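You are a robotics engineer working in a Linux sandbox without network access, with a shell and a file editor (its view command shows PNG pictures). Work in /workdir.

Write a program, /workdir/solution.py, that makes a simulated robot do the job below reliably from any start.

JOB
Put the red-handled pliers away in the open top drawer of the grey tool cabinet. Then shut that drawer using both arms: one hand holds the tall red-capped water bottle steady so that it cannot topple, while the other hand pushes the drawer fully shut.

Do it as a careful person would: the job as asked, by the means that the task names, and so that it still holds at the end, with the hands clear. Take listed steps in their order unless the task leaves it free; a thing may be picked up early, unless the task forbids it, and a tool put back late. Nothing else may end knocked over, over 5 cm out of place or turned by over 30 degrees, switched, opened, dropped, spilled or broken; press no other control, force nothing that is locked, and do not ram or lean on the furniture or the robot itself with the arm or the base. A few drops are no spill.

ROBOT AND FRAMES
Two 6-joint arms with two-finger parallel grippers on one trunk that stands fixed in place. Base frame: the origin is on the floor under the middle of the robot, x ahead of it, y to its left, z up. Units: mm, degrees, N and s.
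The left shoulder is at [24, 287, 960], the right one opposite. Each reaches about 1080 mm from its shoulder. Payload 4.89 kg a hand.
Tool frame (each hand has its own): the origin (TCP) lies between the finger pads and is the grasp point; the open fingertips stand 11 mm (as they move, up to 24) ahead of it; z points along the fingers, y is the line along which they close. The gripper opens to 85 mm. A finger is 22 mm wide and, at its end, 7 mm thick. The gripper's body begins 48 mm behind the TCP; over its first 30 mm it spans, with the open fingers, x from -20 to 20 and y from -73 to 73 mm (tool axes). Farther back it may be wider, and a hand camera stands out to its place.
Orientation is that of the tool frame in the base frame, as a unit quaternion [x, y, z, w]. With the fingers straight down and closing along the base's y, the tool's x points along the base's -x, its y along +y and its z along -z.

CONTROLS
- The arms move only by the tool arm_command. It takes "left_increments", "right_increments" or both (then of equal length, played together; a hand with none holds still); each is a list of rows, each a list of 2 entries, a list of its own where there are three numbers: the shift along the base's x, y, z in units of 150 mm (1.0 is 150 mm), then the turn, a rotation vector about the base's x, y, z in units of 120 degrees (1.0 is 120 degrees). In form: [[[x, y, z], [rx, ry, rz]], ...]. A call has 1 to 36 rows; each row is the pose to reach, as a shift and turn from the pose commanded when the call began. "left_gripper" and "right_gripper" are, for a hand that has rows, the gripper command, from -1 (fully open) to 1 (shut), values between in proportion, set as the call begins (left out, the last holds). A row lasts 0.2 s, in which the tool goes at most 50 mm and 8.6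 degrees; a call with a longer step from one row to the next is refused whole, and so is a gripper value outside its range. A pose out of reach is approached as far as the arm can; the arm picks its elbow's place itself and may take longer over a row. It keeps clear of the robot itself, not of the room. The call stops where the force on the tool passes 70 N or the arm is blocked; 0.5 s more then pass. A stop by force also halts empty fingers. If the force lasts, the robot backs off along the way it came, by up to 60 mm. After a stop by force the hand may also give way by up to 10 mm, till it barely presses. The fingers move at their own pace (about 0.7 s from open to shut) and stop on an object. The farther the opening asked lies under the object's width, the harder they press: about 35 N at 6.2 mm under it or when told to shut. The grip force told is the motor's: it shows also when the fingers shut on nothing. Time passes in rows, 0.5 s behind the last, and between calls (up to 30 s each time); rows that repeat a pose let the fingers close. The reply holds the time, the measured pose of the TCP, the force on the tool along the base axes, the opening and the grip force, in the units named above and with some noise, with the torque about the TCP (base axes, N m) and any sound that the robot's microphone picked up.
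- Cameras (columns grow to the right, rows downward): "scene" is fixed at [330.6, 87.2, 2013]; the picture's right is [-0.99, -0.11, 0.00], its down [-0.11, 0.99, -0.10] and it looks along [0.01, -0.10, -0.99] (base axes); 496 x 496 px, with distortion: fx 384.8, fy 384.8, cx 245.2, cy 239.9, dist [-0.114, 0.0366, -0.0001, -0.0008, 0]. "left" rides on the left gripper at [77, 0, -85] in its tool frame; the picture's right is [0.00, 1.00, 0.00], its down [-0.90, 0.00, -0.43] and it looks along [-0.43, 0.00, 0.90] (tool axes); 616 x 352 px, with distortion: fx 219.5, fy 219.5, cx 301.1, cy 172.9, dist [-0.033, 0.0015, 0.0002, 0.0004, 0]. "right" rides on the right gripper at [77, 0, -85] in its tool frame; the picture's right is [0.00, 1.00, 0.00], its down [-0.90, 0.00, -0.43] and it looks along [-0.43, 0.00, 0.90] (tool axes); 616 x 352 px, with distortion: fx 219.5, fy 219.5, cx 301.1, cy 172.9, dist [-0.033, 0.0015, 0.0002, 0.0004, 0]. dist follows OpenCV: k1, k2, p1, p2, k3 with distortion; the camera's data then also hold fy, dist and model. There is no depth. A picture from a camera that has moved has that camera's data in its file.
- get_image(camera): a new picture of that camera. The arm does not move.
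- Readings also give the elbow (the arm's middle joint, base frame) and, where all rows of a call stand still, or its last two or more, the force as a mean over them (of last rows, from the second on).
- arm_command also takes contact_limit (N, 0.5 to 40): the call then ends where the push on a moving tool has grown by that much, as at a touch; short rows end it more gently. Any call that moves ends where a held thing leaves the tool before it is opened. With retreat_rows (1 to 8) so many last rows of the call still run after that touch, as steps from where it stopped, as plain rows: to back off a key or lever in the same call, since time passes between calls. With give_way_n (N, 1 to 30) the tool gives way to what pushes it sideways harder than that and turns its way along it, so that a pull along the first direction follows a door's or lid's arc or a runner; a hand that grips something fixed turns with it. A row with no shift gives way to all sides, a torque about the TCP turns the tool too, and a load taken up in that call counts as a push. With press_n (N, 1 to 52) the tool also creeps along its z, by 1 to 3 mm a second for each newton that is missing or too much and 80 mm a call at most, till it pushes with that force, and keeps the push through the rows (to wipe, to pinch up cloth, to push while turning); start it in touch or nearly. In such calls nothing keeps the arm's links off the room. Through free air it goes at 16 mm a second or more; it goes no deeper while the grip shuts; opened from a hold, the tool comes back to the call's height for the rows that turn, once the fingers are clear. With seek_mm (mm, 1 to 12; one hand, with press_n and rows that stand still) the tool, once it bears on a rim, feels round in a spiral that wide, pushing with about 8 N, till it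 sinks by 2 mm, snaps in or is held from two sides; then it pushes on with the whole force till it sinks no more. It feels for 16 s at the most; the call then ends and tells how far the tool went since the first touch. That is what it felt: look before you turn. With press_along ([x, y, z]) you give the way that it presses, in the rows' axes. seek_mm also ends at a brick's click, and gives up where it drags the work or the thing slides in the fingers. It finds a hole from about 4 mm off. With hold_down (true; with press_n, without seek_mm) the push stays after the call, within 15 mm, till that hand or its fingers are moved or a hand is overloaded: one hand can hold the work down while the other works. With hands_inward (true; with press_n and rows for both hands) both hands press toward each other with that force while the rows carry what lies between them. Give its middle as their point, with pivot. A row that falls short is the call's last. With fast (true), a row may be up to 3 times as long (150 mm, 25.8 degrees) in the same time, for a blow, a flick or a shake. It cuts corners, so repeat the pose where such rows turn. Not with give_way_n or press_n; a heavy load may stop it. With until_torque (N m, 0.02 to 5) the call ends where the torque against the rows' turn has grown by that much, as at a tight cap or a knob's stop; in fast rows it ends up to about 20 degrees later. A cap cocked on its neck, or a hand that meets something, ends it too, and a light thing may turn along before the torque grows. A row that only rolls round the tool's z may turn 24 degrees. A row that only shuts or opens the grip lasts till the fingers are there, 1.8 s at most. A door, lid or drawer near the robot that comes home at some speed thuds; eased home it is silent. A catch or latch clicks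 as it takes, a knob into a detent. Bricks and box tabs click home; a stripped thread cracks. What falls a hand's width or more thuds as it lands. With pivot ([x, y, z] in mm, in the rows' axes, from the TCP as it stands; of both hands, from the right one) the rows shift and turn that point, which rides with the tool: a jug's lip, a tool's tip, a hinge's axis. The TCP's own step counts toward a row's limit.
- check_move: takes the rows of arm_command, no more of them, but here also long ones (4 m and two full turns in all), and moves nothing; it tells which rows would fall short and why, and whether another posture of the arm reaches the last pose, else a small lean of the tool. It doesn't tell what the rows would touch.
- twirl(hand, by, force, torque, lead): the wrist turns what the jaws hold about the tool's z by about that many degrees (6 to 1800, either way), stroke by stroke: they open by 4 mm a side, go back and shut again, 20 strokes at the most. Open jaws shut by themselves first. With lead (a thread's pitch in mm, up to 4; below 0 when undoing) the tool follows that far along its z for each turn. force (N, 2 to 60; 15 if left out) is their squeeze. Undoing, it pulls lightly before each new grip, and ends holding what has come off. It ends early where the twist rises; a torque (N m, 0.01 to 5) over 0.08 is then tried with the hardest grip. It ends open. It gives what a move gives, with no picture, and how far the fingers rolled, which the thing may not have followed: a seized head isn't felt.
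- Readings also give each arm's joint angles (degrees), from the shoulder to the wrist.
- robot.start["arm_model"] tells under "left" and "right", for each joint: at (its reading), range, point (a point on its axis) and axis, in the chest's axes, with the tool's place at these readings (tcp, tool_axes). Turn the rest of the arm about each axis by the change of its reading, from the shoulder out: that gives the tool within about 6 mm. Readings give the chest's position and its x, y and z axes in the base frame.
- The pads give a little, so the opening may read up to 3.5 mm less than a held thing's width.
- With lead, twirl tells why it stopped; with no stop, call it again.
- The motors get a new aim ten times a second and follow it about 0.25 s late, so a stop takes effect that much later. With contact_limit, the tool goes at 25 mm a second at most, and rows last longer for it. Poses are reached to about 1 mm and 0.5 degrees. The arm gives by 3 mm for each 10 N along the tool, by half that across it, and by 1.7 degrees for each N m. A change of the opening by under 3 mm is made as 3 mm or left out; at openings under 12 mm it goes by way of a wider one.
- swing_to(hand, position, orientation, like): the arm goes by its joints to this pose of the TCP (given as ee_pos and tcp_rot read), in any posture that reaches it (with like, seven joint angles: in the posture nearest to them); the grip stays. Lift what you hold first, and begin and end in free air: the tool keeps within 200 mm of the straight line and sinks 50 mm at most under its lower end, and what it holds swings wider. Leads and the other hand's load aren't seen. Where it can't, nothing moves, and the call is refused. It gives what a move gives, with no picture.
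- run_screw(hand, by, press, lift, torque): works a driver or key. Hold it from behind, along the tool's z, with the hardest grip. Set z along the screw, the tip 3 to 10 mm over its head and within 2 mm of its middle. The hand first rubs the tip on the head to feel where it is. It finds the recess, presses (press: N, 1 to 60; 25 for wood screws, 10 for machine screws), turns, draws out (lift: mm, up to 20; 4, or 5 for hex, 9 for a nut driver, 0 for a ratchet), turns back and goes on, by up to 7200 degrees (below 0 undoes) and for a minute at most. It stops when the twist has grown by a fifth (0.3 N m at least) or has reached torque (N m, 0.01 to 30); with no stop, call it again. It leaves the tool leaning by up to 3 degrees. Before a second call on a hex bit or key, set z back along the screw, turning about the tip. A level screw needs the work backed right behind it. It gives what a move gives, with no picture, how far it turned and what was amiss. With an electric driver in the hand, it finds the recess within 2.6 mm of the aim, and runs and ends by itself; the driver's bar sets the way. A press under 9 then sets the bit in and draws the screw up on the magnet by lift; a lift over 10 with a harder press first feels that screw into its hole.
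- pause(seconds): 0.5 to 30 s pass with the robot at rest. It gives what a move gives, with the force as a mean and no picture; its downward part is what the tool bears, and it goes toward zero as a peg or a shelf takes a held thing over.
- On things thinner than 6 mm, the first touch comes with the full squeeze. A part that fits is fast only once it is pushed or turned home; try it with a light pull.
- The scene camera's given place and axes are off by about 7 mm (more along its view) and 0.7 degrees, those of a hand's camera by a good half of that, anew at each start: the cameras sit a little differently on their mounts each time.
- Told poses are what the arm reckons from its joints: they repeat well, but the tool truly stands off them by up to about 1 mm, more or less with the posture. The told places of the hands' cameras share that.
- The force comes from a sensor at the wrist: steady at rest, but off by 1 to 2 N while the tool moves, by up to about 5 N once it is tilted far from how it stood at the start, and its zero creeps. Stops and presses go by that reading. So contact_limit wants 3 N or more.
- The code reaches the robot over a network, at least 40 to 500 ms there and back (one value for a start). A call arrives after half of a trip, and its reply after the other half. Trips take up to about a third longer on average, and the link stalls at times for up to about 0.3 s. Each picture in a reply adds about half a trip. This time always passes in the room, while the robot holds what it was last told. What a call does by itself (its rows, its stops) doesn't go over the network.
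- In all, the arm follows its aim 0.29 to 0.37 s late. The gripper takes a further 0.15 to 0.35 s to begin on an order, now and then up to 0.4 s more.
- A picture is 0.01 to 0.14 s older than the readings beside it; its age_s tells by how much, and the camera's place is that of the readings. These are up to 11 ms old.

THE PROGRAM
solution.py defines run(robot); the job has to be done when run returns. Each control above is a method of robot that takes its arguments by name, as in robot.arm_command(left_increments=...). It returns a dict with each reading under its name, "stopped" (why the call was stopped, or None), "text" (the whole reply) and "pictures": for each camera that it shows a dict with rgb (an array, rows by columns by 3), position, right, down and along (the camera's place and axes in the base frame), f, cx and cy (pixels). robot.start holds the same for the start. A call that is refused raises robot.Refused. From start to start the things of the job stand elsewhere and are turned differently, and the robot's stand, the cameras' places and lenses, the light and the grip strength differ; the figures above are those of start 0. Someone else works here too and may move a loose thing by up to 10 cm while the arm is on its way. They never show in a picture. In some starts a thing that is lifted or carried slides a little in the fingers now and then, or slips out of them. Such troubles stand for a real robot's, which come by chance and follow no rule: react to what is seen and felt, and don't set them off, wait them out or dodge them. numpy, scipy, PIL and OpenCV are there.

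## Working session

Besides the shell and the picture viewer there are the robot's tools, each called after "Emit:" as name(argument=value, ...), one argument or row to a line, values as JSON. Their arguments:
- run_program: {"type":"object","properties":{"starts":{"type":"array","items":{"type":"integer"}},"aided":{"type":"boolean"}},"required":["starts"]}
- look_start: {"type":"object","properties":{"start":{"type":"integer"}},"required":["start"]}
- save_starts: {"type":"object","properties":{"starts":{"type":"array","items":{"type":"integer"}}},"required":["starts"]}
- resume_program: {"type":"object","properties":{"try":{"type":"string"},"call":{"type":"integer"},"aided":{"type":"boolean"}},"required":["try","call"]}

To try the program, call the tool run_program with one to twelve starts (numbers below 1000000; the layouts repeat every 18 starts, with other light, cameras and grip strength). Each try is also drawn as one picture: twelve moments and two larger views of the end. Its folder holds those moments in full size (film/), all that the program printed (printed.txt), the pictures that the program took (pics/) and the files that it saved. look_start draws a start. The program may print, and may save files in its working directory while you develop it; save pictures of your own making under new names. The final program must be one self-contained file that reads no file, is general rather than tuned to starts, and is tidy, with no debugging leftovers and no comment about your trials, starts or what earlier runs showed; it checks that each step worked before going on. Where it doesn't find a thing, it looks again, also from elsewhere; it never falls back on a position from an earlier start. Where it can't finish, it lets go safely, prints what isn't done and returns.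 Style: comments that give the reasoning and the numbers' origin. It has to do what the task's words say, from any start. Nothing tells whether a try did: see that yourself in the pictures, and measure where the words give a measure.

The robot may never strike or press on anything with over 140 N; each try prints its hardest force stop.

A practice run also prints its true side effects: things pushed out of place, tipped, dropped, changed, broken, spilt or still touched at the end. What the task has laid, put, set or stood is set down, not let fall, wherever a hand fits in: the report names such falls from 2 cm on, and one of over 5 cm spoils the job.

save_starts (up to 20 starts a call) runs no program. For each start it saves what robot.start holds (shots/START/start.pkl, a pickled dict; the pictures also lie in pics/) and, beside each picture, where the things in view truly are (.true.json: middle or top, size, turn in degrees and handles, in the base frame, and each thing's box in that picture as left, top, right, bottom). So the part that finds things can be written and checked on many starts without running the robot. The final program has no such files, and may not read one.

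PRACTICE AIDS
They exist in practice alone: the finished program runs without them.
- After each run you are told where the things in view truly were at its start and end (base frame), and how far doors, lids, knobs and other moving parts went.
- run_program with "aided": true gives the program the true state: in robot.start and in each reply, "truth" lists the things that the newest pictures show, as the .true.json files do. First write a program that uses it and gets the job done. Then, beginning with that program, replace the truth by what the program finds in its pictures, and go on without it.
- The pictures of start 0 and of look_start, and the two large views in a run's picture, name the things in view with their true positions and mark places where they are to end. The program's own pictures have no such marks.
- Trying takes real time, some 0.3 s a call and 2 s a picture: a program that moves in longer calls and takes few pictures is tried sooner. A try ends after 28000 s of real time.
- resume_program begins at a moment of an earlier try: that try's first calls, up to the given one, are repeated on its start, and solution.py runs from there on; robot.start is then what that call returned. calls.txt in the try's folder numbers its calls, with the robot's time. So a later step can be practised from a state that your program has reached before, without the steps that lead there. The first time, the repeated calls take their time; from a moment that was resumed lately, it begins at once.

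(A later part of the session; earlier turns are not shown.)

```bash
cd /workdir && sed -n 1,420p solution.py
```

```text
"""Put the pliers into the open top drawer, then push the drawer shut while the other hand holds the bottle.

Outline:
  1. Draw both arms back, find the cabinet, and correct the three cameras on its rim and on the finger pads.
  2. Find the pliers, grip them by the handles, carry them low and lay them on the drawer's floor.
  3. Take the bottle by its body with one hand and ease the drawer home with the other.
  4. Let go, draw back and look at the result.
The controller keeps the arms off the robot but not off the room, so every move is first checked against a
model of the arms and of what the cameras found.

Units are mm, N and radians unless a name or comment says degrees. The cabinet's frame has its origin on the
floor under the middle of the top, u pointing the way the drawer shuts, v to the left of that, and z up.
"""
from contextlib import suppress
from dataclasses import dataclass, replace
from itertools import product

import cv2
import numpy as np
from scipy.ndimage import map_coordinates
from scipy.optimize import least_squares, minimize
from scipy.spatial.transform import Rotation, Slerp

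rad = np.radians
UP = np.array([0.0, 0.0, 1.0])
HANDS = ("left", "right")
OTHER = {"left": "right", "right": "left"}

# Sizes of the cabinet; heights were measured by touch, the rest with the hand cameras.
TOP_U, TOP_V, RIM = 230.0, 340.0, 9.0      # half depth and half width of the top, thickness of its rim
MAT_Z, RIM_Z = 960.0, 970.0                # the black mat and the rim round it
FLOOR_Z, FRONT_Z = 852.0, 928.0            # the drawer's floor, and the top of its front and pull
DRAWER_V, FRONT_V, PULL_V = 300.0, 315.0, 290.0   # half widths of the drawer's inside, its front and its pull
FRONT_IN, PULL_OUT = -212.0, -263.0        # u of the front's inner face and of the pull's lip, drawer shut
DRAWER_TRAVEL = 375.0
INSIDE_SHOWS = 35.0                        # till the drawer is out this far, the top hides its inside
WALL_U = 250.0                             # the cabinet stands against a wall

# Sizes of the loose things, measured with the hand cameras.
BOTTLE_WIDTH = 76.0                        # a cylinder up to 165 mm over the mat, then a cone to the cap
CAP_Z, CAP_RADIUS, CAP_HEIGHT = MAT_Z + 231.5, 17.5, 26.0
HANDLE_RADIUS = 8.0                        # of the pliers' handles, and so the height of their middle
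# The pliers' own axes: origin at the rivet, x toward the jaws. The centre line of a red handle when they are shut,
# from its rear end to its front end, and the tip of the jaws.
HANDLE_X = np.array([-137.0, -112.0, -88.0, -72.0, -56.0, -38.0, -32.0])
HANDLE_Y = np.array([19.8, 20.7, 20.4, 19.4, 17.6, 14.7, 13.7])
JAW_X, STEEL_TOP = 43.0, 13.0
HEAD_X, HEAD_WIDTH = 12.0, 24.0            # the middle of the steel head, and its width there


class Trouble(Exception):
    """A step cannot be done; the text says why."""


class NoWay(Trouble):
    """No free way to a pose was found; the arm has not moved."""


def unit(angle):
    """Level unit vector(s) with this heading."""
    angle = np.asarray(angle, float)
    return np.stack([np.cos(angle), np.sin(angle), np.zeros_like(angle)], -1)


def about(axis, angle):
    """Rotation matrices about the x (0), y (1) or z (2) axis, for any array of angles."""
    angle = np.asarray(angle, float)
    vectors = angle.reshape(-1, 1) * np.eye(3)[axis]
    return Rotation.from_rotvec(vectors).as_matrix().reshape(angle.shape + (3, 3))


def wrap(angle):
    return (angle + np.pi) % (2 * np.pi) - np.pi


def dot(a, b):
    return np.einsum("...i,...i->...", a, b)


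def norm(a):
    return np.sqrt(dot(a, a))


def grid(*axes):
    """Every combination of the given values, as one flat array for each axis."""
    return [a.ravel() for a in np.meshgrid(*axes, indexing="ij")]


@dataclass(frozen=True)
class Place:
    """A level frame in the base frame: where a thing lies and how it is turned."""
    x: float
    y: float
    yaw: float = 0.0

    def to_base(self, points):
        return np.asarray(points, float) @ about(2, self.yaw).T + [self.x, self.y, 0.0]

    def to_local(self, points):
        return (np.asarray(points, float) - [self.x, self.y, 0.0]) @ about(2, self.yaw)

    def at(self, z):
        return np.array([self.x, self.y, z])

    def apart(self, other):
        return float(np.hypot(self.x - other.x, self.y - other.y))


@dataclass(frozen=True)
class Pliers:
    """Where the pliers lie, the height of what they lie on, and how far they gape: their hinge is loose."""
    place: Place
    floor: float
    spread: float = 0.0

    def same(self, other, shift, turn):
        return (self.floor == other.floor and self.place.apart(other.place) < shift
                and abs(wrap(self.place.yaw - other.place.yaw)) + abs(self.spread - other.spread) / 2 < turn)


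def both_halves(points, spread):
    """Points (x, y) of the half of the shut pliers whose handle is at +y, and their mirror images, at this spread."""
    half = np.asarray(points, float) @ about(2, -spread / 2)[:2, :2].T
    return np.r_[half, half * [1, -1]]


@dataclass
class World:
    """What is known of the room; None for what has not been found."""
    cabinet: Place = None
    drawer: float = 0.0          # how far the drawer stands out
    bottle: Place = None
    marker: Place = None


# ---------------------------------------------------------------------------------------------------------------
# The arms
# ---------------------------------------------------------------------------------------------------------------

DOWN = np.diag([-1.0, 1.0, -1.0])          # fingers straight down, closing along y, camera toward -x
FULL_OPENING = 85.0
PAD_HALF = 11.0                            # a finger is 22 mm wide


def tool_axes(heading, lean, side=0.0):
    """Fingers down, leant by `lean` toward `heading` and by `side` across it; the camera rides behind."""
    return about(2, heading) @ about(0, side) @ about(1, -np.asarray(lean)) @ DOWN


def fingertip(opening):
    """How far the fingertips stand ahead of the TCP: they swing on an arc from 11 mm (open) to 24 mm (shut)."""
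    return 24.0 - 13.0 * (opening / FULL_OPENING) ** 2.3


def hand_balls(opening):
    """The hand as balls (x, y, z, radius in tool axes): the pads, and the rest with the camera."""
    half, tip = opening / 2, fingertip(opening)
    pads = [(x, s * (half + out), tip - back, 6.0)
            for s, x, (out, back) in product((-1, 1), (-5, 5), ((4, 6), (7, 17), (7, 30)))]
    rest = [(55, 0, -122, 15)]                                        # the camera's bracket
    for s in (-1, 1):
        joint, knuckle = np.array([half + 15, tip - 55]), np.array([57, -70 - 0.26 * opening])
        rest += [(0, s * y, z, 17) for y, z in np.linspace(joint, knuckle, 3)]
        rest += [(0, s * 18, -74, 26), (84, s * 8, -107, 25), (-40, s * 8, -110, 25)]   # palm, camera, back box
    return np.array(pads, float), np.array(rest, float)


class Arm:
    """Closed-form kinematics of one arm in its elbow-up posture, for arrays of poses."""

    def __init__(self, hand, start):
        model = start["arm_model"][hand]
        point, axis = np.array(model["point"]), np.array(model["axis"])
        self.side = np.sign(axis[0][2])                       # the arms mirror each other
        self.base = point[0] + start["chest position"]

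        def across(a, b):                                     # length in the arm's plane
            return norm(np.cross(point[a] - point[b], axis[1]))
        self.upper, self.fore = across(3, 1), across(4, 3)
        self.offset = abs(dot(point[5] - point[0], axis[1]))  # of the wrist, sideways from that plane
        self.wrist = abs(dot(point[6] - point[5], axis[5]))
        self.tool = abs(dot(np.array(model["tcp"]) - point[5], axis[6]))
        # The joints' ranges less 5 degrees, narrowed to stay off the stretched elbow and the straight wrist.
        self.low, self.high = rad(np.delete(model["range"], 2, 0) + [5, -5]).T
        self.low[[2, 4]], self.high[4] = rad([11, 22]), rad(158)

    def skeleton(self, q):
        """Inward normal of the arm's plane, elbow, first wrist joint, second wrist axis, wrist centre, tool axes."""
        q1, q2, q3, q4, q5, q6 = np.moveaxis(q, -1, 0)[..., None]
        out = unit(self.side * q1[..., 0])
        inward = self.side * np.cross(UP, out)
        elbow = self.base + self.upper * (np.sin(q2) * out + np.cos(q2) * UP)
        wrist = elbow + self.fore * (np.sin(q2 + q3) * out + np.cos(q2 + q3) * UP)
        dip = q2 + q3 - q4
        link = np.cos(dip) * out - np.sin(dip) * UP
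        z = np.cos(q5) * inward - np.sin(q5) * (np.sin(dip) * out + np.cos(dip) * UP)
        x = -np.cos(q6) * link - np.sin(q6) * self.side * np.cross(z, link)
        centre = wrist + self.offset * inward + self.wrist * link
        return inward, elbow, wrist, link, centre, np.stack([x, np.cross(z, x), z], -1)

    def pose(self, q):
        *_, centre, axes = self.skeleton(q)
        return centre + self.tool * axes[..., 2], axes

    def joints(self, tcp, axes):
        """Joint angles for tool poses; NaN where a pose is out of reach or outside the joints' ranges."""
        x, z = axes[..., 0], axes[..., 2]
        centre = tcp - self.tool * z - self.base
        with np.errstate(invalid="ignore"):
            radius = np.sqrt(centre[..., 0] ** 2 + centre[..., 1] ** 2 - self.offset ** 2)
            heading = np.arctan2(centre[..., 1], centre[..., 0]) - self.side * np.arctan2(self.offset, radius)
            out = unit(heading)
            dip = np.arctan2(-dot(z, out), -z[..., 2])
            link = np.cos(dip)[..., None] * out - np.sin(dip)[..., None] * UP
            ahead, high = radius - self.wrist * np.cos(dip), centre[..., 2] + self.wrist * np.sin(dip)
            q3 = np.arccos((ahead ** 2 + high ** 2 - self.upper ** 2 - self.fore ** 2) / (2 * self.upper * self.fore))
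            q2 = np.arctan2(ahead, high) - np.arctan2(self.fore * np.sin(q3), self.upper + self.fore * np.cos(q3))
            q5 = np.arccos(self.side * dot(z, np.cross(UP, out)))
            q6 = np.arctan2(-self.side * dot(x, np.cross(z, link)), -dot(x, link))
            q = np.stack([self.side * heading, q2, q3, q2 + q3 - dip, q5, q6], -1)
            # A wrist close over the base would make the first joint race.
            good = np.all((q >= self.low) & (q <= self.high), -1) & (radius > 90)
        return np.where(good[..., None], q, np.nan)

    def links(self, q):
        """The links as rods (end, end, radius), from the shoulder out; sizes as measured in the pictures."""
        inward, elbow, wrist, link, centre, axes = self.skeleton(q)
        base, corner, z = np.broadcast_to(self.base, elbow.shape), wrist + self.offset * inward, axes[..., 2]
        return [(base, base + 160 * inward, 65),
                (base + 138 * inward, elbow + 138 * inward, 50),
                (elbow + 160 * inward, elbow + 10 * inward, 62),
                (elbow + 7 * inward, wrist + 7 * inward, 42),
                (wrist - 20 * inward, corner, 43),
                (corner - 25 * link, centre, 43),
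                (centre - 25 * z, centre + 125 * z, 42)]

    def rods(self, q):
        """The whole arm as rods, to stand in the other arm's way; the hand is one rod wide enough for its fingers."""
        tcp, axes = self.pose(q)
        camera = tcp + axes @ [84, 0, -107]
        return self.links(q) + [(tcp - 75 * axes[..., 2], tcp - 35 * axes[..., 2], 72), (camera, camera, 33)]


def rod_gap(centres, radii, rod):
    """Gap between balls and a rod."""
    a, b, radius = rod
    offset, ab = centres - a[..., None, :], (b - a)[..., None, :]
    part = np.clip(dot(offset, ab) / np.maximum(dot(ab, ab), 1e-9), 0, 1)
    return norm(offset - part[..., None] * ab) - radii - radius


def box_gap(centres, radii, box):
    """Gap between balls and a box given as (low corner, high corner)."""
    x, y, z = (np.maximum(low - centres[..., i], centres[..., i] - high) for i, (low, high) in enumerate(zip(*box)))
    outside = np.sqrt(np.maximum(x, 0) ** 2 + np.maximum(y, 0) ** 2 + np.maximum(z, 0) ** 2)
    return outside + np.minimum(np.maximum(np.maximum(x, y), z), 0) - radii


def furniture(drawer):
    """Boxes in the cabinet's frame: the two faces that the fingertips work on, and all that must not be touched."""
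    front = FRONT_IN - drawer
    faces = [((-TOP_U, -TOP_V, 0), (TOP_U, TOP_V, MAT_Z)),
             ((front, -DRAWER_V, FLOOR_Z - 25), (-TOP_U, DRAWER_V, FLOOR_Z))]
    solid = [((PULL_OUT - drawer, -FRONT_V, FLOOR_Z - 25), (front, FRONT_V, FRONT_Z)),
             ((-TOP_U, -TOP_V, 0), (RIM - TOP_U, TOP_V, RIM_Z)),
             ((TOP_U - RIM, -TOP_V, 0), (TOP_U, TOP_V, RIM_Z)),
             ((-TOP_U, TOP_V - RIM, 0), (TOP_U, TOP_V, RIM_Z)),
             ((-TOP_U, -TOP_V - 60, 0), (TOP_U, RIM - TOP_V, RIM_Z)),          # with the handle on that side
             ((front, DRAWER_V, FLOOR_Z - 25), (-TOP_U, FRONT_V, FRONT_Z)),
             ((front, -FRONT_V, FLOOR_Z - 25), (-TOP_U, -DRAWER_V, FRONT_Z)),
             ((PULL_OUT, -PULL_V, 0), (-TOP_U, PULL_V, FLOOR_Z - 25)),         # the lower drawers' pulls
             ((WALL_U, -3000, 0), (WALL_U + 500, 3000, 3000))]
    return faces, solid


def bottle_rods(bottle):
    return [(bottle.at(MAT_Z), bottle.at(MAT_Z + 155), 39), (bottle.at(MAT_Z + 175), bottle.at(MAT_Z + 175), 32),
            (bottle.at(MAT_Z + 190), bottle.at(CAP_Z), 22)]


def marker_rods(world):
    return [(*world.marker.to_base([[-58, 0, MAT_Z + 9], [58, 0, MAT_Z + 9]]), 10)] if world.marker else []


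# The shut pliers as balls of a handle's radius, in their own frame.
PLIERS_BALLS = np.insert(both_halves(np.r_[np.c_[HANDLE_X + 4, HANDLE_Y], [(-10, 5), (10, -5), (JAW_X - 7, 0)]], 0),
                         2, HANDLE_RADIUS, 1)

# The robot's own plate, mast and head, in the base frame.
TRUNK = [((-125, -560, 700), (165, 560, 800)), ((-120, -28, 800), (-64, 28, 1300)),
         ((-220, -130, 1250), (0, 130, 1600))]

# Gaps are kept by kind, each with its own least value.
FACES, SOLID, BOTTLE, MARKER, ROBOT = range(5)


# ---------------------------------------------------------------------------------------------------------------
# Planning
# ---------------------------------------------------------------------------------------------------------------

# Least gaps (FACES, SOLID, BOTTLE, MARKER, ROBOT) for close work and for free travel, and the gaps from which on
# more room is of no worth. Things are known to about 3 mm, and the balls and rods are a little oversize.
NEED_WORK = np.array([-2.0, 5.0, 12.0, 1.0, 10.0])
NEED_TRAVEL = np.array([20.0, 15.0, 25.0, 15.0, 15.0])
AMPLE_WORK = np.array([-2.0, 25.0, 60.0, 12.0, 50.0])
AMPLE_TRAVEL = np.array([60.0, 50.0, 120.0, 40.0, 60.0])

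HOVER_HIGH, HOVER_LOW = 110.0, 45.0   # over the grip pose: heights to look from; the lower is the carrying height
HOVER_FREE = 20.0                     # from this height on the fingers are over the handles
HOLD_Z = MAT_Z + 142.0                # high on the bottle's cylinder, with the whole pad still on it
HOLD_SHORT = 6.0                      # the TCP stays this far short of the bottle's axis, so the palm is clear of it
HOLD_FAR, HOLD_NEAR = 125.0, 80.0     # distances to look at the bottle from; nearer, the palm hides the cap
HOLD_TIPS = 58.0                      # here the open fingertips are still 9 mm short of the bottle
PUSH_RUN_UP, PUSH_DROP = 25.0, 70.0   # the fingers come down this far before the pull, and from this height
RELEASE = 14.0                        # the fingers open by this much to let the pliers go


@dataclass
class Grip:
    """A grip on the pliers: the TCP and the tool's axes in the frame of the held pliers, the opening to come with
    and the width to expect. The hand may come `skew` about the point `along`; the pliers follow as it shuts."""
    hand: str
    tcp: np.ndarray
    axes: np.ndarray
    opening: float
    width: float
    along: float = 0.0
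    skew: float = 0.0

    def settled(self, pliers):
        """How the pliers will lie in the shut fingers."""
        yaw = pliers.place.yaw + self.skew
        x, y, _ = pliers.place.to_base([self.along, 0, 0]) - self.along * unit(yaw)
        return Pliers(Place(x, y, yaw), pliers.floor)

    def pose(self, pliers):
        place = self.settled(pliers).place
        return place.to_base(self.tcp) + pliers.floor * UP, about(2, place.yaw) @ self.axes

    def load(self):
        """The shut pliers as balls in tool axes."""
        return np.c_[(PLIERS_BALLS - self.tcp) @ self.axes, np.full(len(PLIERS_BALLS), HANDLE_RADIUS)]


class Planner:
    """Chooses poses and ways that the arms can reach and that keep clear of everything known."""

    def __init__(self, arms, world, joints_now):
        self.arms, self.world, self.joints_now = arms, world, joints_now
        self.random = np.random.default_rng(0)
        self.failed = []                 # grips that were blocked on the way down or did not take

    def gaps(self, hand, q, opening, load=None, other=None, world=None, holding=False):
        """The least gap of each kind for each set of joint angles (n, 6); hugely negative where they are NaN.

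        `other` stands for the other arm's joints. With `holding`, the hand itself may be at the bottle.
        """
        world, arm = world or self.world, self.arms[hand]
        result = np.full((len(q), 5), -1e3)
        valid = ~np.isnan(q[:, 0])
        if not valid.any():
            return result
        q = q[valid]
        tcp, axes = arm.pose(q)
        pads, rest = hand_balls(opening)
        if load is not None:
            pads = np.r_[pads, load]
        balls = np.r_[pads, rest]
        centres, radii = [tcp[:, None] + balls[:, :3] @ np.swapaxes(axes, 1, 2)], [balls[:, 3]]
        links = arm.links(q)
        for (a, b, radius), count in zip(links[::-1], (6, 5, 6, 10, 4, 8, 4)):
            centres.append(a[:, None] + np.linspace(0, 1, count)[:, None] * (b - a)[:, None])
            radii.append(np.full(count, float(radius)))
        lower_wrist = sum(len(r) for r in radii[:3])          # the hand and the last two links can meet their own arm
        centres, radii = np.concatenate(centres, 1), np.concatenate(radii)
        tips, body, beyond_hand = slice(len(pads)), slice(len(pads), None), slice(len(balls), None)
        gaps = np.full((len(q), 5), 1e3)

        def note(kind, measure, obstacle, points=centres, part=slice(None)):
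            gaps[:, kind] = np.minimum(gaps[:, kind], measure(points[:, part], radii[part], obstacle).min(1))

        if world.cabinet:
            local = world.cabinet.to_local(centres)
            faces, solid = furniture(world.drawer)
            for box in faces:
                note(FACES, box_gap, box, local, tips)
                note(SOLID, box_gap, box, local, body)
            for box in solid:
                note(SOLID, box_gap, box, local)
        if world.bottle:
            for rod in bottle_rods(world.bottle):
                note(BOTTLE, rod_gap, rod, part=beyond_hand if holding else slice(None))
        else:                                                 # till the bottle is found, it may stand anywhere ahead
            note(BOTTLE, box_gap, ((200, -3000, 0), (3000, 3000, CAP_Z + CAP_HEIGHT / 2)), part=slice(lower_wrist))
        for rod in marker_rods(world):
            note(MARKER, rod_gap, rod)
        for box in TRUNK:
            note(ROBOT, box_gap, box)
        for rod in links[:2] + [(arm.base - 160 * UP, arm.base, 70)]:
            note(ROBOT, rod_gap, rod, part=slice(lower_wrist))
        note(ROBOT, rod_gap, links[3], part=slice(len(balls)))
        for rod in self.arms[OTHER[hand]].rods(self.joints_now(OTHER[hand]) if other is None else other):
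            note(ROBOT, rod_gap, rod)
        result[valid] = gaps
        return result

    def crowding(self, hand, tcp, axes, opening, **scene):
        """A cost for each of n ways of m tool poses (n, m, ...): 0 with ample room, infinite where one is barred."""
        tcp, axes = np.broadcast_arrays(tcp[..., None], axes)
        q = self.arms[hand].joints(tcp[..., 0], axes)
        cost = np.full(len(q), np.inf)
        # A jump of a joint between neighbouring poses means that the wrist would have to unwind on the way.
        good = ~np.isnan(q).any((1, 2)) & np.all(np.abs(np.diff(q, axis=1)) < rad(70), (1, 2))
        gaps = np.full((len(q), 5), np.inf)
        # The last pose is the tightest as a rule; checking it first spares most of the work on barred ways.
        for poses in (q[:, -1:], q[:, :-1]):
            if good.any() and poses.size:
                least = self.gaps(hand, poses[good].reshape(-1, 6), opening, **scene).reshape(good.sum(), -1, 5).min(1)
                gaps[good] = np.minimum(gaps[good], least)
                good &= np.all(gaps >= NEED_WORK, 1)
```

Emit:
run_program(
  starts=[2016,2017,2018,2019,2020,2021,2022,2023,2024],
  aided=false,
)

```text
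start 2016: the program ran to its end; ended at 123 s after 58 calls; force stops 0; side effects: none; picture: runs/022_start2016/film.png
truly, at the start (base frame, mm): pliers middle [594.0, 93.0, 968.0], turned 105.0 degrees; top tool cabinet drawer inside top [426.0, 0.0, 852.0], turned -90.0 degrees; deionized water bottle middle [685.0, -201.0, 1081.0], turned 121.0 degrees; top tool cabinet drawer middle [336.0, 0.0, 872.0], slid to 250.0 (shut 0.0, open 375.0); lid middle [685.0, -201.0, 1195.0], turned 121.0 degrees; marker pen middle [750.0, 57.0, 969.0], turned 90.0 degrees
truly, at the end (base frame, mm): deionized water bottle middle [686.0, -201.0, 1081.0], turned 121.0 degrees; top tool cabinet drawer middle [586.0, 0.0, 872.0], slid to -0.0 (shut 0.0, open 375.0); lid middle [686.0, -201.0, 1195.0], turned 121.0 degrees
truly, parts that move: top tool cabinet drawer slides from 0 (shut) to 375 (open) mm: 250 at the start, 0 to 250 on the way, -0 at the end
Done: the pliers are in the drawer, and it was shut while the bottle was held.

start 2017: the program ran to its end; ended at 139 s after 64 calls; force stops 0; side effects: none; picture: runs/022_start2017/film.png
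truly, at the start (base frame, mm): pliers middle [612.0, 295.0, 968.0], turned -29.0 degrees; top tool cabinet drawer inside top [476.0, 50.0, 852.0], turned -90.0 degrees; deionized water bottle middle [645.0, -245.0, 1081.0], turned 170.0 degrees; top tool cabinet drawer middle [386.0, 50.0, 872.0], slid to 250.0 (shut 0.0, open 375.0); lid middle [645.0, -245.0, 1195.0], turned 170.0 degrees
truly, at the end (base frame, mm): deionized water bottle middle [645.0, -245.0, 1081.0], turned 169.0 degrees; top tool cabinet drawer middle [636.0, 50.0, 872.0], slid to -0.0 (shut 0.0, open 375.0); lid middle [645.0, -245.0, 1195.0], turned 169.0 degrees
truly, parts that move: top tool cabinet drawer slides from 0 (shut) to 375 (open) mm: 250 at the start, 0 to 250 on the way, -0 at the end; second tool cabinet drawer slides from 0 (shut) to 375 (open) mm: 0 at the start, 0 to 0 on the way, 0 at the end; third tool cabinet drawer slides from 0 (shut) to 375 (open) mm: 0 at the start, 0 to 0 on the way, 0 at the end; fourth tool cabinet drawer slides from 0 (shut) to 375 (open) mm: 0 at the start, 0 to 0 on the way, 0 at the end
The pliers slipped out of the fingers and fell; looking for them.
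Done: the pliers are in the drawer, and it was shut while the bottle was held.

start 2018: the program ran to its end; ended at 163 s after 69 calls; force stops 0; side effects: none; picture: runs/022_start2018/film.png
truly, at the start (base frame, mm): pliers middle [921.0, -36.0, 968.0], turned 48.0 degrees; top tool cabinet drawer inside top [619.0, 17.0, 852.0], turned -135.0 degrees; deionized water bottle middle [789.0, -225.0, 1081.0], turned 6.0 degrees; top tool cabinet drawer middle [556.0, 80.0, 872.0], slid to 250.0 (shut 0.0, open 375.0)
truly, at the end (base frame, mm): deionized water bottle middle [789.0, -224.0, 1081.0], turned 7.0 degrees; top tool cabinet drawer middle [733.0, -96.0, 872.0], slid to -0.0 (shut 0.0, open 375.0)
truly, parts that move: top tool cabinet drawer slides from 0 (shut) to 375 (open) mm: 250 at the start, 0 to 250 on the way, -0 at the end; second tool cabinet drawer slides from 0 (shut) to 375 (open) mm: 0 at the start, 0 to 0 on the way, 0 at the end; third tool cabinet drawer slides from 0 (shut) to 375 (open) mm: 0 at the start, 0 to 0 on the way, 0 at the end; fourth tool cabinet drawer slides from 0 (shut) to 375 (open) mm: 0 at the start, 0 to 0 on the way, 0 at the end
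Done: the pliers are in the drawer, and it was shut while the bottle was held.

start 2019: the program ran to its end; ended at 139 s after 58 calls; force stops 0; side effects: none; picture: runs/022_start2019/film.png
truly, at the start (base frame, mm): pliers middle [796.0, -234.0, 968.0], turned 61.0 degrees; top tool cabinet drawer inside top [619.0, 17.0, 852.0], turned -135.0 degrees; deionized water bottle middle [696.0, -351.0, 1081.0], turned 160.0 degrees; top tool cabinet drawer middle [556.0, 80.0, 872.0], slid to 250.0 (shut 0.0, open 375.0); lid middle [696.0, -351.0, 1195.0], turned 160.0 degrees
truly, at the end (base frame, mm): deionized water bottle middle [696.0, -351.0, 1081.0], turned 160.0 degrees; top tool cabinet drawer middle [733.0, -96.0, 872.0], slid to -0.0 (shut 0.0, open 375.0); lid middle [696.0, -351.0, 1195.0], turned 160.0 degrees
truly, parts that move: top tool cabinet drawer slides from 0 (shut) to 375 (open) mm: 250 at the start, 0 to 250 on the way, -0 at the end; second tool cabinet drawer slides from 0 (shut) to 375 (open) mm: 0 at the start, 0 to 0 on the way, 0 at the end; third tool cabinet drawer slides from 0 (shut) to 375 (open) mm: 0 at the start, 0 to 0 on the way, 0 at the end
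Done: the pliers are in the drawer, and it was shut while the bottle was held.

start 2020: the program ran to its end; ended at 188 s after 91 calls; force stops 0; side effects: none; picture: runs/022_start2020/film.png
truly, at the start (base frame, mm): pliers middle [858.0, 7.0, 968.0], turned -132.0 degrees; top tool cabinet drawer inside top [619.0, -54.0, 852.0], turned -135.0 degrees; deionized water bottle middle [809.0, -207.0, 1081.0], turned -59.0 degrees; top tool cabinet drawer middle [556.0, 10.0, 872.0], slid to 250.0 (shut 0.0, open 375.0); lid middle [809.0, -207.0, 1195.0], turned -59.0 degrees
truly, at the end (base frame, mm): deionized water bottle middle [809.0, -207.0, 1081.0], turned -59.0 degrees; top tool cabinet drawer middle [733.0, -167.0, 872.0], slid to -0.0 (shut 0.0, open 375.0)
truly, parts that move: top tool cabinet drawer slides from 0 (shut) to 375 (open) mm: 250 at the start, 0 to 250 on the way, -0 at the end; second tool cabinet drawer slides from 0 (shut) to 375 (open) mm: 0 at the start, 0 to 0 on the way, 0 at the end; third tool cabinet drawer slides from 0 (shut) to 375 (open) mm: 0 at the start, 0 to 0 on the way, 0 at the end; fourth tool cabinet drawer slides from 0 (shut) to 375 (open) mm: 0 at the start, 0 to 0 on the way, 0 at the end
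The pliers slipped out of the fingers and fell; looking for them.
Done: the pliers are in the drawer, and it was shut while the bottle was held.

start 2021: the program ran to its end; ended at 134 s after 58 calls; force stops 0; side effects: none; picture: runs/022_start2021/film.png
truly, at the start (base frame, mm): pliers middle [931.0, -102.0, 968.0], turned -72.0 degrees; top tool cabinet drawer inside top [690.0, -54.0, 852.0], turned -135.0 degrees; deionized water bottle middle [716.0, -221.0, 1081.0], turned 16.0 degrees; top tool cabinet drawer middle [627.0, 10.0, 872.0], slid to 250.0 (shut 0.0, open 375.0); lid middle [716.0, -221.0, 1195.0], turned 16.0 degrees
truly, at the end (base frame, mm): deionized water bottle middle [716.0, -221.0, 1081.0], turned 16.0 degrees; top tool cabinet drawer middle [803.0, -167.0, 872.0], slid to -0.0 (shut 0.0, open 375.0); lid middle [716.0, -221.0, 1195.0], turned 16.0 degrees
truly, parts that move: top tool cabinet drawer slides from 0 (shut) to 375 (open) mm: 250 at the start, 0 to 250 on the way, -0 at the end; second tool cabinet drawer slides from 0 (shut) to 375 (open) mm: 0 at the start, 0 to 0 on the way, 0 at the end; third tool cabinet drawer slides from 0 (shut) to 375 (open) mm: 0 at the start, 0 to 0 on the way, 0 at the end; fourth tool cabinet drawer slides from 0 (shut) to 375 (open) mm: 0 at the start, 0 to 0 on the way, 0 at the end
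Done: the pliers are in the drawer, and it was shut while the bottle was held.

start 2022: the program ran to its end; ended at 149 s after 58 calls; force stops 0; side effects: none; picture: runs/022_start2022/film.png
truly, at the start (base frame, mm): pliers middle [792.0, -103.0, 968.0], turned -96.0 degrees; top tool cabinet drawer inside top [690.0, -54.0, 852.0], turned -135.0 degrees; deionized water bottle middle [681.0, -404.0, 1081.0], turned 103.0 degrees; top tool cabinet drawer middle [627.0, 10.0, 872.0], slid to 250.0 (shut 0.0, open 375.0); lid middle [681.0, -404.0, 1195.0], turned 103.0 degrees
truly, at the end (base frame, mm): deionized water bottle middle [681.0, -404.0, 1081.0], turned 103.0 degrees; top tool cabinet drawer middle [803.0, -167.0, 872.0], slid to -0.0 (shut 0.0, open 375.0); lid middle [681.0, -404.0, 1195.0], turned 103.0 degrees
truly, parts that move: top tool cabinet drawer slides from 0 (shut) to 375 (open) mm: 250 at the start, 0 to 250 on the way, -0 at the end; second tool cabinet drawer slides from 0 (shut) to 375 (open) mm: 0 at the start, 0 to 0 on the way, 0 at the end; third tool cabinet drawer slides from 0 (shut) to 375 (open) mm: 0 at the start, 0 to 0 on the way, 0 at the end
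Done: the pliers are in the drawer, and it was shut while the bottle was held.

start 2023: the program ran to its end; ended at 145 s after 58 calls; force stops 0; side effects: none; picture: runs/022_start2023/film.png
truly, at the start (base frame, mm): pliers middle [920.0, -39.0, 968.0], turned -158.0 degrees; top tool cabinet drawer inside top [690.0, -54.0, 852.0], turned -135.0 degrees; deionized water bottle middle [658.0, -277.0, 1081.0], turned -25.0 degrees; top tool cabinet drawer middle [627.0, 10.0, 872.0], slid to 250.0 (shut 0.0, open 375.0); lid middle [658.0, -277.0, 1195.0], turned -25.0 degrees
truly, at the end (base frame, mm): deionized water bottle middle [658.0, -277.0, 1081.0], turned -25.0 degrees; top tool cabinet drawer middle [803.0, -167.0, 872.0], slid to -0.0 (shut 0.0, open 375.0); lid middle [658.0, -277.0, 1195.0], turned -25.0 degrees
truly, parts that move: top tool cabinet drawer slides from 0 (shut) to 375 (open) mm: 250 at the start, 0 to 250 on the way, -0 at the end; second tool cabinet drawer slides from 0 (shut) to 375 (open) mm: 0 at the start, 0 to 0 on the way, 0 at the end; third tool cabinet drawer slides from 0 (shut) to 375 (open) mm: 0 at the start, 0 to 0 on the way, 0 at the end; fourth tool cabinet drawer slides from 0 (shut) to 375 (open) mm: 0 at the start, 0 to 0 on the way, 0 at the end
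Done: the pliers are in the drawer, and it was shut while the bottle was held.

start 2024: the program ran to its end; ended at 156 s after 73 calls; force stops 0; side effects: none; picture: runs/022_start2024/film.png
truly, at the start (base frame, mm): pliers middle [876.0, -230.0, 968.0], turned -83.0 degrees; top tool cabinet drawer inside top [619.0, 17.0, 852.0], turned -135.0 degrees; deionized water bottle middle [662.0, -200.0, 1081.0], turned 130.0 degrees; top tool cabinet drawer middle [556.0, 80.0, 872.0], slid to 250.0 (shut 0.0, open 375.0); lid middle [662.0, -200.0, 1195.0], turned 130.0 degrees
truly, at the end (base frame, mm): deionized water bottle middle [662.0, -200.0, 1081.0], turned 130.0 degrees; top tool cabinet drawer middle [733.0, -96.0, 872.0], slid to -0.0 (shut 0.0, open 375.0); lid middle [662.0, -200.0, 1195.0], turned 130.0 degrees
truly, parts that move: top tool cabinet drawer slides from 0 (shut) to 375 (open) mm: 250 at the start, 0 to 250 on the way, -0 at the end; second tool cabinet drawer slides from 0 (shut) to 375 (open) mm: 0 at the start, 0 to 0 on the way, 0 at the end; third tool cabinet drawer slides from 0 (shut) to 375 (open) mm: 0 at the start, 0 to 0 on the way, 0 at the end
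Done: the pliers are in the drawer, and it was shut while the bottle was held.
```

```bash
cd /workdir && cp solution.py dev/v3.py && sed -n 1040,1400p solution.py
```

```text
    def straight(self, hand, *tcps, axes=None, pace=GENTLE, **options):
        """Go straight from place to place; a turn to `axes` is made on the first stretch."""
        tcp, now = self.pose(hand)
        axes = now if axes is None else axes
        return self.follow(hand, np.array([tcp, *tcps]), np.array([now] + [axes] * len(tcps)), pace, **options)




# ---------------------------------------------------------------------------------------------------------------
# The job
# ---------------------------------------------------------------------------------------------------------------

# Where the hands wait while the cabinet is measured (x, distance from the middle, z, inward turn and lean in
# degrees): higher than the bottle, out of the scene camera's way, and near the middle, which keeps the elbows off a
# wall that is not yet known. The later ones serve if the first does not.
STANCES = ((340, 240, 1290, 15, 25), (330, 160, 1300, 0, 15), (460, 240, 1350, 25, 15))
# Least scores that count as found. Other things reach about 0.4 as pliers, 0.7 as marker and 0.65 as cap.
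PLIERS_SCORE, MARKER_SCORE, CAP_OVERLAP = 0.47, 0.72, 0.72
SIDE_POINTS = 20              # to fit on each side of the rim, of 72 in three views; under 15 fit by chance
TOUCH = 5.0                   # N: clear of the force sensor's 2 N of error
PRESS_DOWN = 9.0              # N: enough to level pliers that have tipped in the fingers
PUSH_LIMITS = (14.0, 30.0)    # N: the drawer runs at 4 N; the second limit is for a stiff spot
OVERRUN = 10.0                # how far to aim past a surface, to be sure to meet it although the arm gives


class Job:
    """The steps of the job. Each one checks its own result and raises Trouble when trying again is of no use."""

    def __init__(self, robot):
        self.body, self.world = Body(robot), World()
        self.planner = Planner(self.body.arms, self.world, self.body.joints)

    # Free moves

    def move(self, hand, *tcps, **options):
        """A straight move that is not meant to touch anything."""
        stopped = self.body.straight(hand, *tcps, **options)
        if stopped:
            raise Trouble(f"the {hand} arm stopped: {stopped}")

    def travel(self, hand, tcp, axes):
        """Take an empty hand to a pose by a free way."""
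        arm = self.body.arms[hand]
        goal = arm.joints(tcp, axes)
        if not np.allclose(goal, self.body.joints(hand), atol=rad(0.5)):
            way = self.planner.travel(hand, goal, self.body.width(hand))
            stopped = self.body.follow(hand, *arm.pose(way), BRISK)
            if stopped:
                raise Trouble(f"the {hand} arm stopped on its way: {stopped}")

    def park(self, hand, stance=STANCES[0]):
        x, y, z, turn, lean = stance
        side = self.body.arms[hand].side
        self.travel(hand, np.array([x, -side * y, z], float), tool_axes(side * rad(turn), rad(lean)))
        if self.body.width(hand) < FULL_OPENING - 1:
            self.body.grip(hand, FULL_OPENING)

    def raise_hands(self):
        """Straight up over the bottle's height: the one move that is safe before anything has been seen."""
        for hand in HANDS:
            self.move(hand, np.r_[self.body.pose(hand)[0][:2], STANCES[0][2]])

    def stand_back(self):
        """Take the hands away from the work, each one if it has a free way."""
        for hand in HANDS:
            with suppress(Trouble):
                self.park(hand)

    # Looking

    def measure_cabinet(self):
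        """Park both hands and fit the cabinet, its drawer and the cameras; returns the scene camera's view."""
        for stance in STANCES:
            for hand in HANDS:
                self.park(hand, stance)
            views = [self.body.look(camera) for camera in ("scene",) + HANDS]
            poses = [None] + [self.body.pose(hand) for hand in HANDS]
            cabinet = self.world.cabinet
            if not cabinet:
                views[0].fix[:] = 0
                for view, pose in zip(views[1:], poses[1:]):
                    view.fix[:] = np.r_[find_pads(view, *pose), 0, 0, 0]
                cabinet = find_cabinet(views[0])
            cabinet, drawer, fitting = fit_cabinet(views, poses, cabinet, find_drawer(views, cabinet))
            # The scene camera is only tied to the hands if both see more of the rim than one side's 24 points.
            if fitting.sum(0).min() >= SIDE_POINTS and min(fitting[0].sum(), fitting[1:].sum()) > 24:
                self.world.cabinet, self.world.drawer = cabinet, max(drawer, 0.0)
                return views[0]
        raise Trouble("the cabinet was not found")

    def views(self):
        """Views for as long as more are asked for: the scene camera's, then closer ones from a hand held over
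        each half of the drawer and of the top."""
        yield self.measure_cabinet()
        for u, v in product((-TOP_U - 110, -40), (150, -150)):
            spot = self.world.cabinet.to_base([u, v, 0])
            hand = min(HANDS, key=lambda name: norm(spot - self.body.arms[name].base))
            base = self.body.arms[hand].base
            heading = np.arctan2(spot[1] - base[1], spot[0] - base[0])
            # The camera looks ahead of the fingers; over the bottle's height the arm reaches out 640 mm with ease.
            tcp = np.r_[base[:2], 1270] + np.clip(norm((spot - base)[:2]) - 80, 380, 640) * unit(heading)
            self.park(OTHER[hand])
            try:
                self.travel(hand, tcp, tool_axes(heading, rad(10)))
            except NoWay:
                continue
            yield self.body.look(hand)

    def pliers_in(self, view):
        score, pliers = find_pliers(view, self.world)
        return pliers if score > PLIERS_SCORE else None

    def marker_in(self, view, pliers):
        score, marker = find_marker(view, self.world, pliers)
        return marker if score > MARKER_SCORE else None

    def bottle_in(self, view, least=CAP_OVERLAP):
        overlap, bottle = find_bottle(view, self.world)
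        return bottle if overlap > least else None

    def bottle_moved(self):
        """Whether the scene camera shows the bottle in a new place. It cannot tell while an arm hides the old one."""
        view = self.body.look("scene")
        sight = np.linspace(self.world.bottle.at(CAP_Z), view.eye(), 40)
        if any(rod_gap(sight, CAP_RADIUS, rod).min() < 0
               for hand in HANDS for rod in self.body.arms[hand].rods(self.body.joints(hand))):
            return False
        bottle = self.bottle_in(view)
        moved = bool(bottle) and bottle.apart(self.world.bottle) > 15
        if moved:
            self.world.bottle = bottle
        return moved

    def marker_moved(self, view, pliers):
        """Whether a view shows the marker where it was not known to lie; a cut-off view errs by up to 20 mm."""
        marker, known = self.marker_in(view, pliers), self.world.marker
        moved = bool(marker) and (not known or marker.apart(known) > 20)
        if moved:
            self.world.marker = marker
        return moved

    def survey(self, with_pliers):
        """Find the bottle afresh and, if asked, the pliers and the marker beside them; returns the pliers."""
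        bottle = pliers = None
        sightings = []
        for view in self.views():
            bottle = bottle or self.bottle_in(view)
            self.world.bottle = bottle or self.world.bottle
            seen = self.pliers_in(view) if with_pliers and not pliers else None
            if seen and seen.floor == MAT_Z:
                pliers = seen
                self.world.marker = self.marker_in(view, pliers) or self.world.marker
            elif seen:
                # From one side, pliers that hang on an edge can pass for lying in the drawer; from two they cannot.
                pliers = seen if any(seen.same(other, 15, rad(10)) for other in sightings) else None
                sightings.append(seen)
            if bottle and (pliers or not with_pliers):
                if view.camera != "scene":
                    self.park(view.camera)
                return pliers
        raise Trouble("the pliers were not found lying flat" if bottle else "the bottle was not found standing")

    # The pliers

    def reach(self, grip, pliers):
        """Bring the open fingers down round the handles, steered by the hand's camera.

        Returns whether they got there, and the pliers as last seen. If something has moved or is in the way, the
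        hand goes back up.
        """
        hand, body, planner = grip.hand, self.body, self.planner
        if grip.opening < FULL_OPENING:
            body.grip(hand, grip.opening)
        tcp, axes = grip.pose(pliers)
        self.travel(hand, planner.raised(hand, tcp, HOVER_HIGH), axes)
        for heights in ([HOVER_LOW], [HOVER_LOW, HOVER_FREE, 0]):
            if self.bottle_moved():
                break
            view = body.look(hand)
            expected, pliers = pliers, self.pliers_in(view)
            # Within these bounds the planned gaps still hold; beyond them the grip has to be planned anew.
            if not pliers or not pliers.same(expected, 12, rad(7)):
                break
            tcp, axes = grip.pose(pliers)
            if self.marker_moved(view, pliers) and not planner.has_room(hand, tcp, axes, grip.opening):
                break
            way = planner.descent(hand, tcp, heights)
            body.straight(hand, *way, axes=axes, contact_limit=TOUCH)
            if norm(body.pose(hand)[0] - way[-1]) > 4:
                planner.failed.append(grip)
                break
        else:
            return True, pliers
        self.rise(hand, tcp)
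        return False, pliers

    def rise(self, hand, tcp):
        """Back up the way that leads down to the grip pose `tcp`."""
        now = self.body.pose(hand)[0][2] - tcp[2]
        heights = [height for height in (HOVER_FREE, HOVER_LOW, HOVER_HIGH) if height > now + 2]
        if heights:
            self.move(hand, *self.planner.descent(hand, tcp, heights))

    def holding(self, grip):
        """Fingers that have lost the pliers, or have only one handle, close by 10 mm more at least."""
        return self.body.width(grip.hand) > grip.width - 7

    def take(self, grip, pliers):
        """Shut the fingers; returns whether they have the pliers at the planned place, else the hand goes back up."""
        hand, body = grip.hand, self.body
        body.grip(hand, 0)
        tcp = body.pose(hand)[0]
        # The shut fingers hide part of the pliers, so the picture only counts where it contradicts.
        seen = self.pliers_in(body.look(hand)) or pliers
        if self.holding(grip) and abs(seen.place.to_local(tcp)[0] - pliers.place.to_local(tcp)[0]) < 20:
            return True
        self.planner.failed.append(grip)
        body.grip(hand, grip.opening)
        self.rise(hand, tcp)
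        return False

    def lay(self, grip):
        """Lift the pliers, carry them into the drawer and set them down; returns whether they were held to the end.

        If the way is cut short, whatever the fingers still have is set down right under the hand.
        """
        hand, body, planner = grip.hand, self.body, self.planner
        taken_at, plan = body.pose(hand)[0], None
        stopped = body.straight(hand, *planner.descent(hand, taken_at, [HOVER_FREE, HOVER_LOW]))
        if not stopped and self.holding(grip):
            plan = planner.carry(grip, *body.pose(hand))
        if plan:
            way, axes, end = plan
            stopped = body.follow(hand, way, axes, GENTLE) or body.straight(hand, end + 25 * UP)
        if stopped:
            body.grip(hand, 0)                                # lets the fingers come to rest on whatever is left
        if body.width(hand) > HANDLE_RADIUS:
            lowest = np.r_[body.pose(hand)[0][:2], FLOOR_Z + grip.tcp[2] - OVERRUN]
            body.straight(hand, lowest, pace=CREEP, contact_limit=PRESS_DOWN)
        held = self.holding(grip)
        if not held:
            print("The pliers slipped out of the fingers and fell; looking for them.")
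        body.grip(hand, grip.width + RELEASE)
        if plan:
            tcp = body.pose(hand)[0]
            self.move(hand, np.r_[tcp[:2], max(tcp[2], way[0][2])])
        else:
            self.rise(hand, taken_at)
        return held

    def put_pliers_away(self):
        """Done when the pliers are seen flat on the drawer's floor. Each new attempt begins with a fresh look."""
        close_up = None
        for _ in range(12):
            pliers = self.survey(with_pliers=True)
            if pliers.floor == FLOOR_Z:
                return
            # A hand's camera is the more exact, so its last sighting stands as long as the two roughly agree.
            if close_up and close_up.same(pliers, 30, rad(15)):
                pliers = close_up
            grip = self.planner.pick(pliers)
            if not grip:
                raise Trouble("the pliers lie where no hand can take them")
            arrived, pliers = self.reach(grip, pliers)
            close_up = None if arrived else pliers
            if arrived and self.take(grip, pliers) and self.lay(grip):
                # They were felt to touch down, so the view from the hand just over them is proof enough.
                pliers = self.pliers_in(self.body.look(grip.hand))
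                if pliers and pliers.floor == FLOOR_Z:
                    return
        raise Trouble("the pliers could not be brought into the drawer")

    # The bottle and the drawer

    def hold(self, hand, axes):
        """Go in from HOLD_FAR, steered by the hand's camera, and grip the bottle; returns whether it is held."""
        body, world = self.body, self.world
        # The open fingers pass the bottle with 4.5 mm to spare, so the aim is corrected twice on the way in.
        for distance in (HOLD_NEAR, HOLD_TIPS):
            seen = self.bottle_in(body.look(hand), least=0.55)      # the expected place vouches for the rest
            if not seen or seen.apart(world.bottle) > 15:
                return False
            world.bottle = seen
            self.move(hand, *self.planner.hold_way(axes, [distance]), axes=axes)
        if self.bottle_moved():
            return False
        tcp, = self.planner.hold_way(axes, [HOLD_SHORT])
        body.straight(hand, tcp, contact_limit=3.5)                 # the lightest touch that the sensor can tell
        if norm(body.pose(hand)[0] - tcp) > 5:
            return False
        body.grip(hand, BOTTLE_WIDTH - 10)
        return self.holding_bottle(hand)

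    def holding_bottle(self, hand):
        """The pads give by up to 3.5 mm; on nothing, the fingers would close 10 mm under the bottle's width."""
        return abs(self.body.width(hand) - (BOTTLE_WIDTH - 1.5)) < 4.5

    def release(self, hand, back):
        """Open the hand at the bottle and back it out the way it came, till it is abreast of the place `back`."""
        if self.body.width(hand) < FULL_OPENING - 1:
            self.body.grip(hand, FULL_OPENING)
        tcp, axes = self.body.pose(hand)
        forward = unit(np.arctan2(axes[1, 2], axes[0, 2]))
        self.move(hand, tcp + dot(back - tcp, forward) * forward)

    def push(self, hand, holder):
        """Ease the drawer home with the shut fingers; returns whether it was felt to stop at its shut place."""
        body, inward = self.body, unit(self.world.cabinet.yaw)
        cost, start, home, axes = self.planner.push(hand)
        if not np.isfinite(cost):
            raise Trouble(f"the {hand} hand cannot reach the drawer's pull")
        body.grip(hand, 0)
        self.travel(hand, start + PUSH_DROP * UP, axes)
        shut = False
        if not body.straight(hand, start, contact_limit=TOUCH) and self.holding_bottle(holder):
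            for limit in PUSH_LIMITS:
                # The last millimetres are taken slowly, so that the force stays small when the drawer meets its stop.
                if dot(home - body.pose(hand)[0], inward) > 10:
                    body.straight(hand, home - 4 * inward, contact_limit=limit)
                body.straight(hand, home + OVERRUN * inward, pace=INCH, contact_limit=limit)
                short = dot(home - body.pose(hand)[0], inward)
                shut = abs(short) < 5                 # the cabinet's place is known to 2 mm, the fingers' lead too
                if shut or short < 0:
                    break
            self.move(hand, body.pose(hand)[0] - PUSH_RUN_UP * inward)
        self.move(hand, np.r_[body.pose(hand)[0][:2], start[2] + PUSH_DROP])
        if shut:
            self.world.drawer = 0.0
        return shut

    def shut_drawer(self):
        """Done when the drawer was felt to shut and, with both hands away, is seen in and the bottle upright."""
        felt_shut = False
        for _ in range(5):
            self.survey(with_pliers=False)
            # The pictures show that the drawer has stayed in; the last millimetres can only be judged by touch.
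            if felt_shut and self.world.drawer < INSIDE_SHOWS:
                return
            holder, axes = self.planner.hold_and_push()
            before, = self.planner.hold_way(axes, [HOLD_FAR])
            self.travel(holder, before, axes)
            try:
                felt_shut = self.hold(holder, axes) and self.push(OTHER[holder], holder)
            finally:
                self.release(holder, before)
        raise Trouble("the drawer did not go fully shut")


def run(robot):
    job = Job(robot)
    steps = [("putting the pliers into the drawer", job.put_pliers_away), ("shutting the drawer", job.shut_drawer)]
    try:
        job.raise_hands()
        while steps:
            steps[0][1]()
            steps.pop(0)
        print("Done: the pliers are in the drawer, and it was shut while the bottle was held.")
    except Trouble as trouble:
        job.stand_back()
        print(f"Not done: {' and '.join(name for name, _ in steps)}, because {trouble}.")
```

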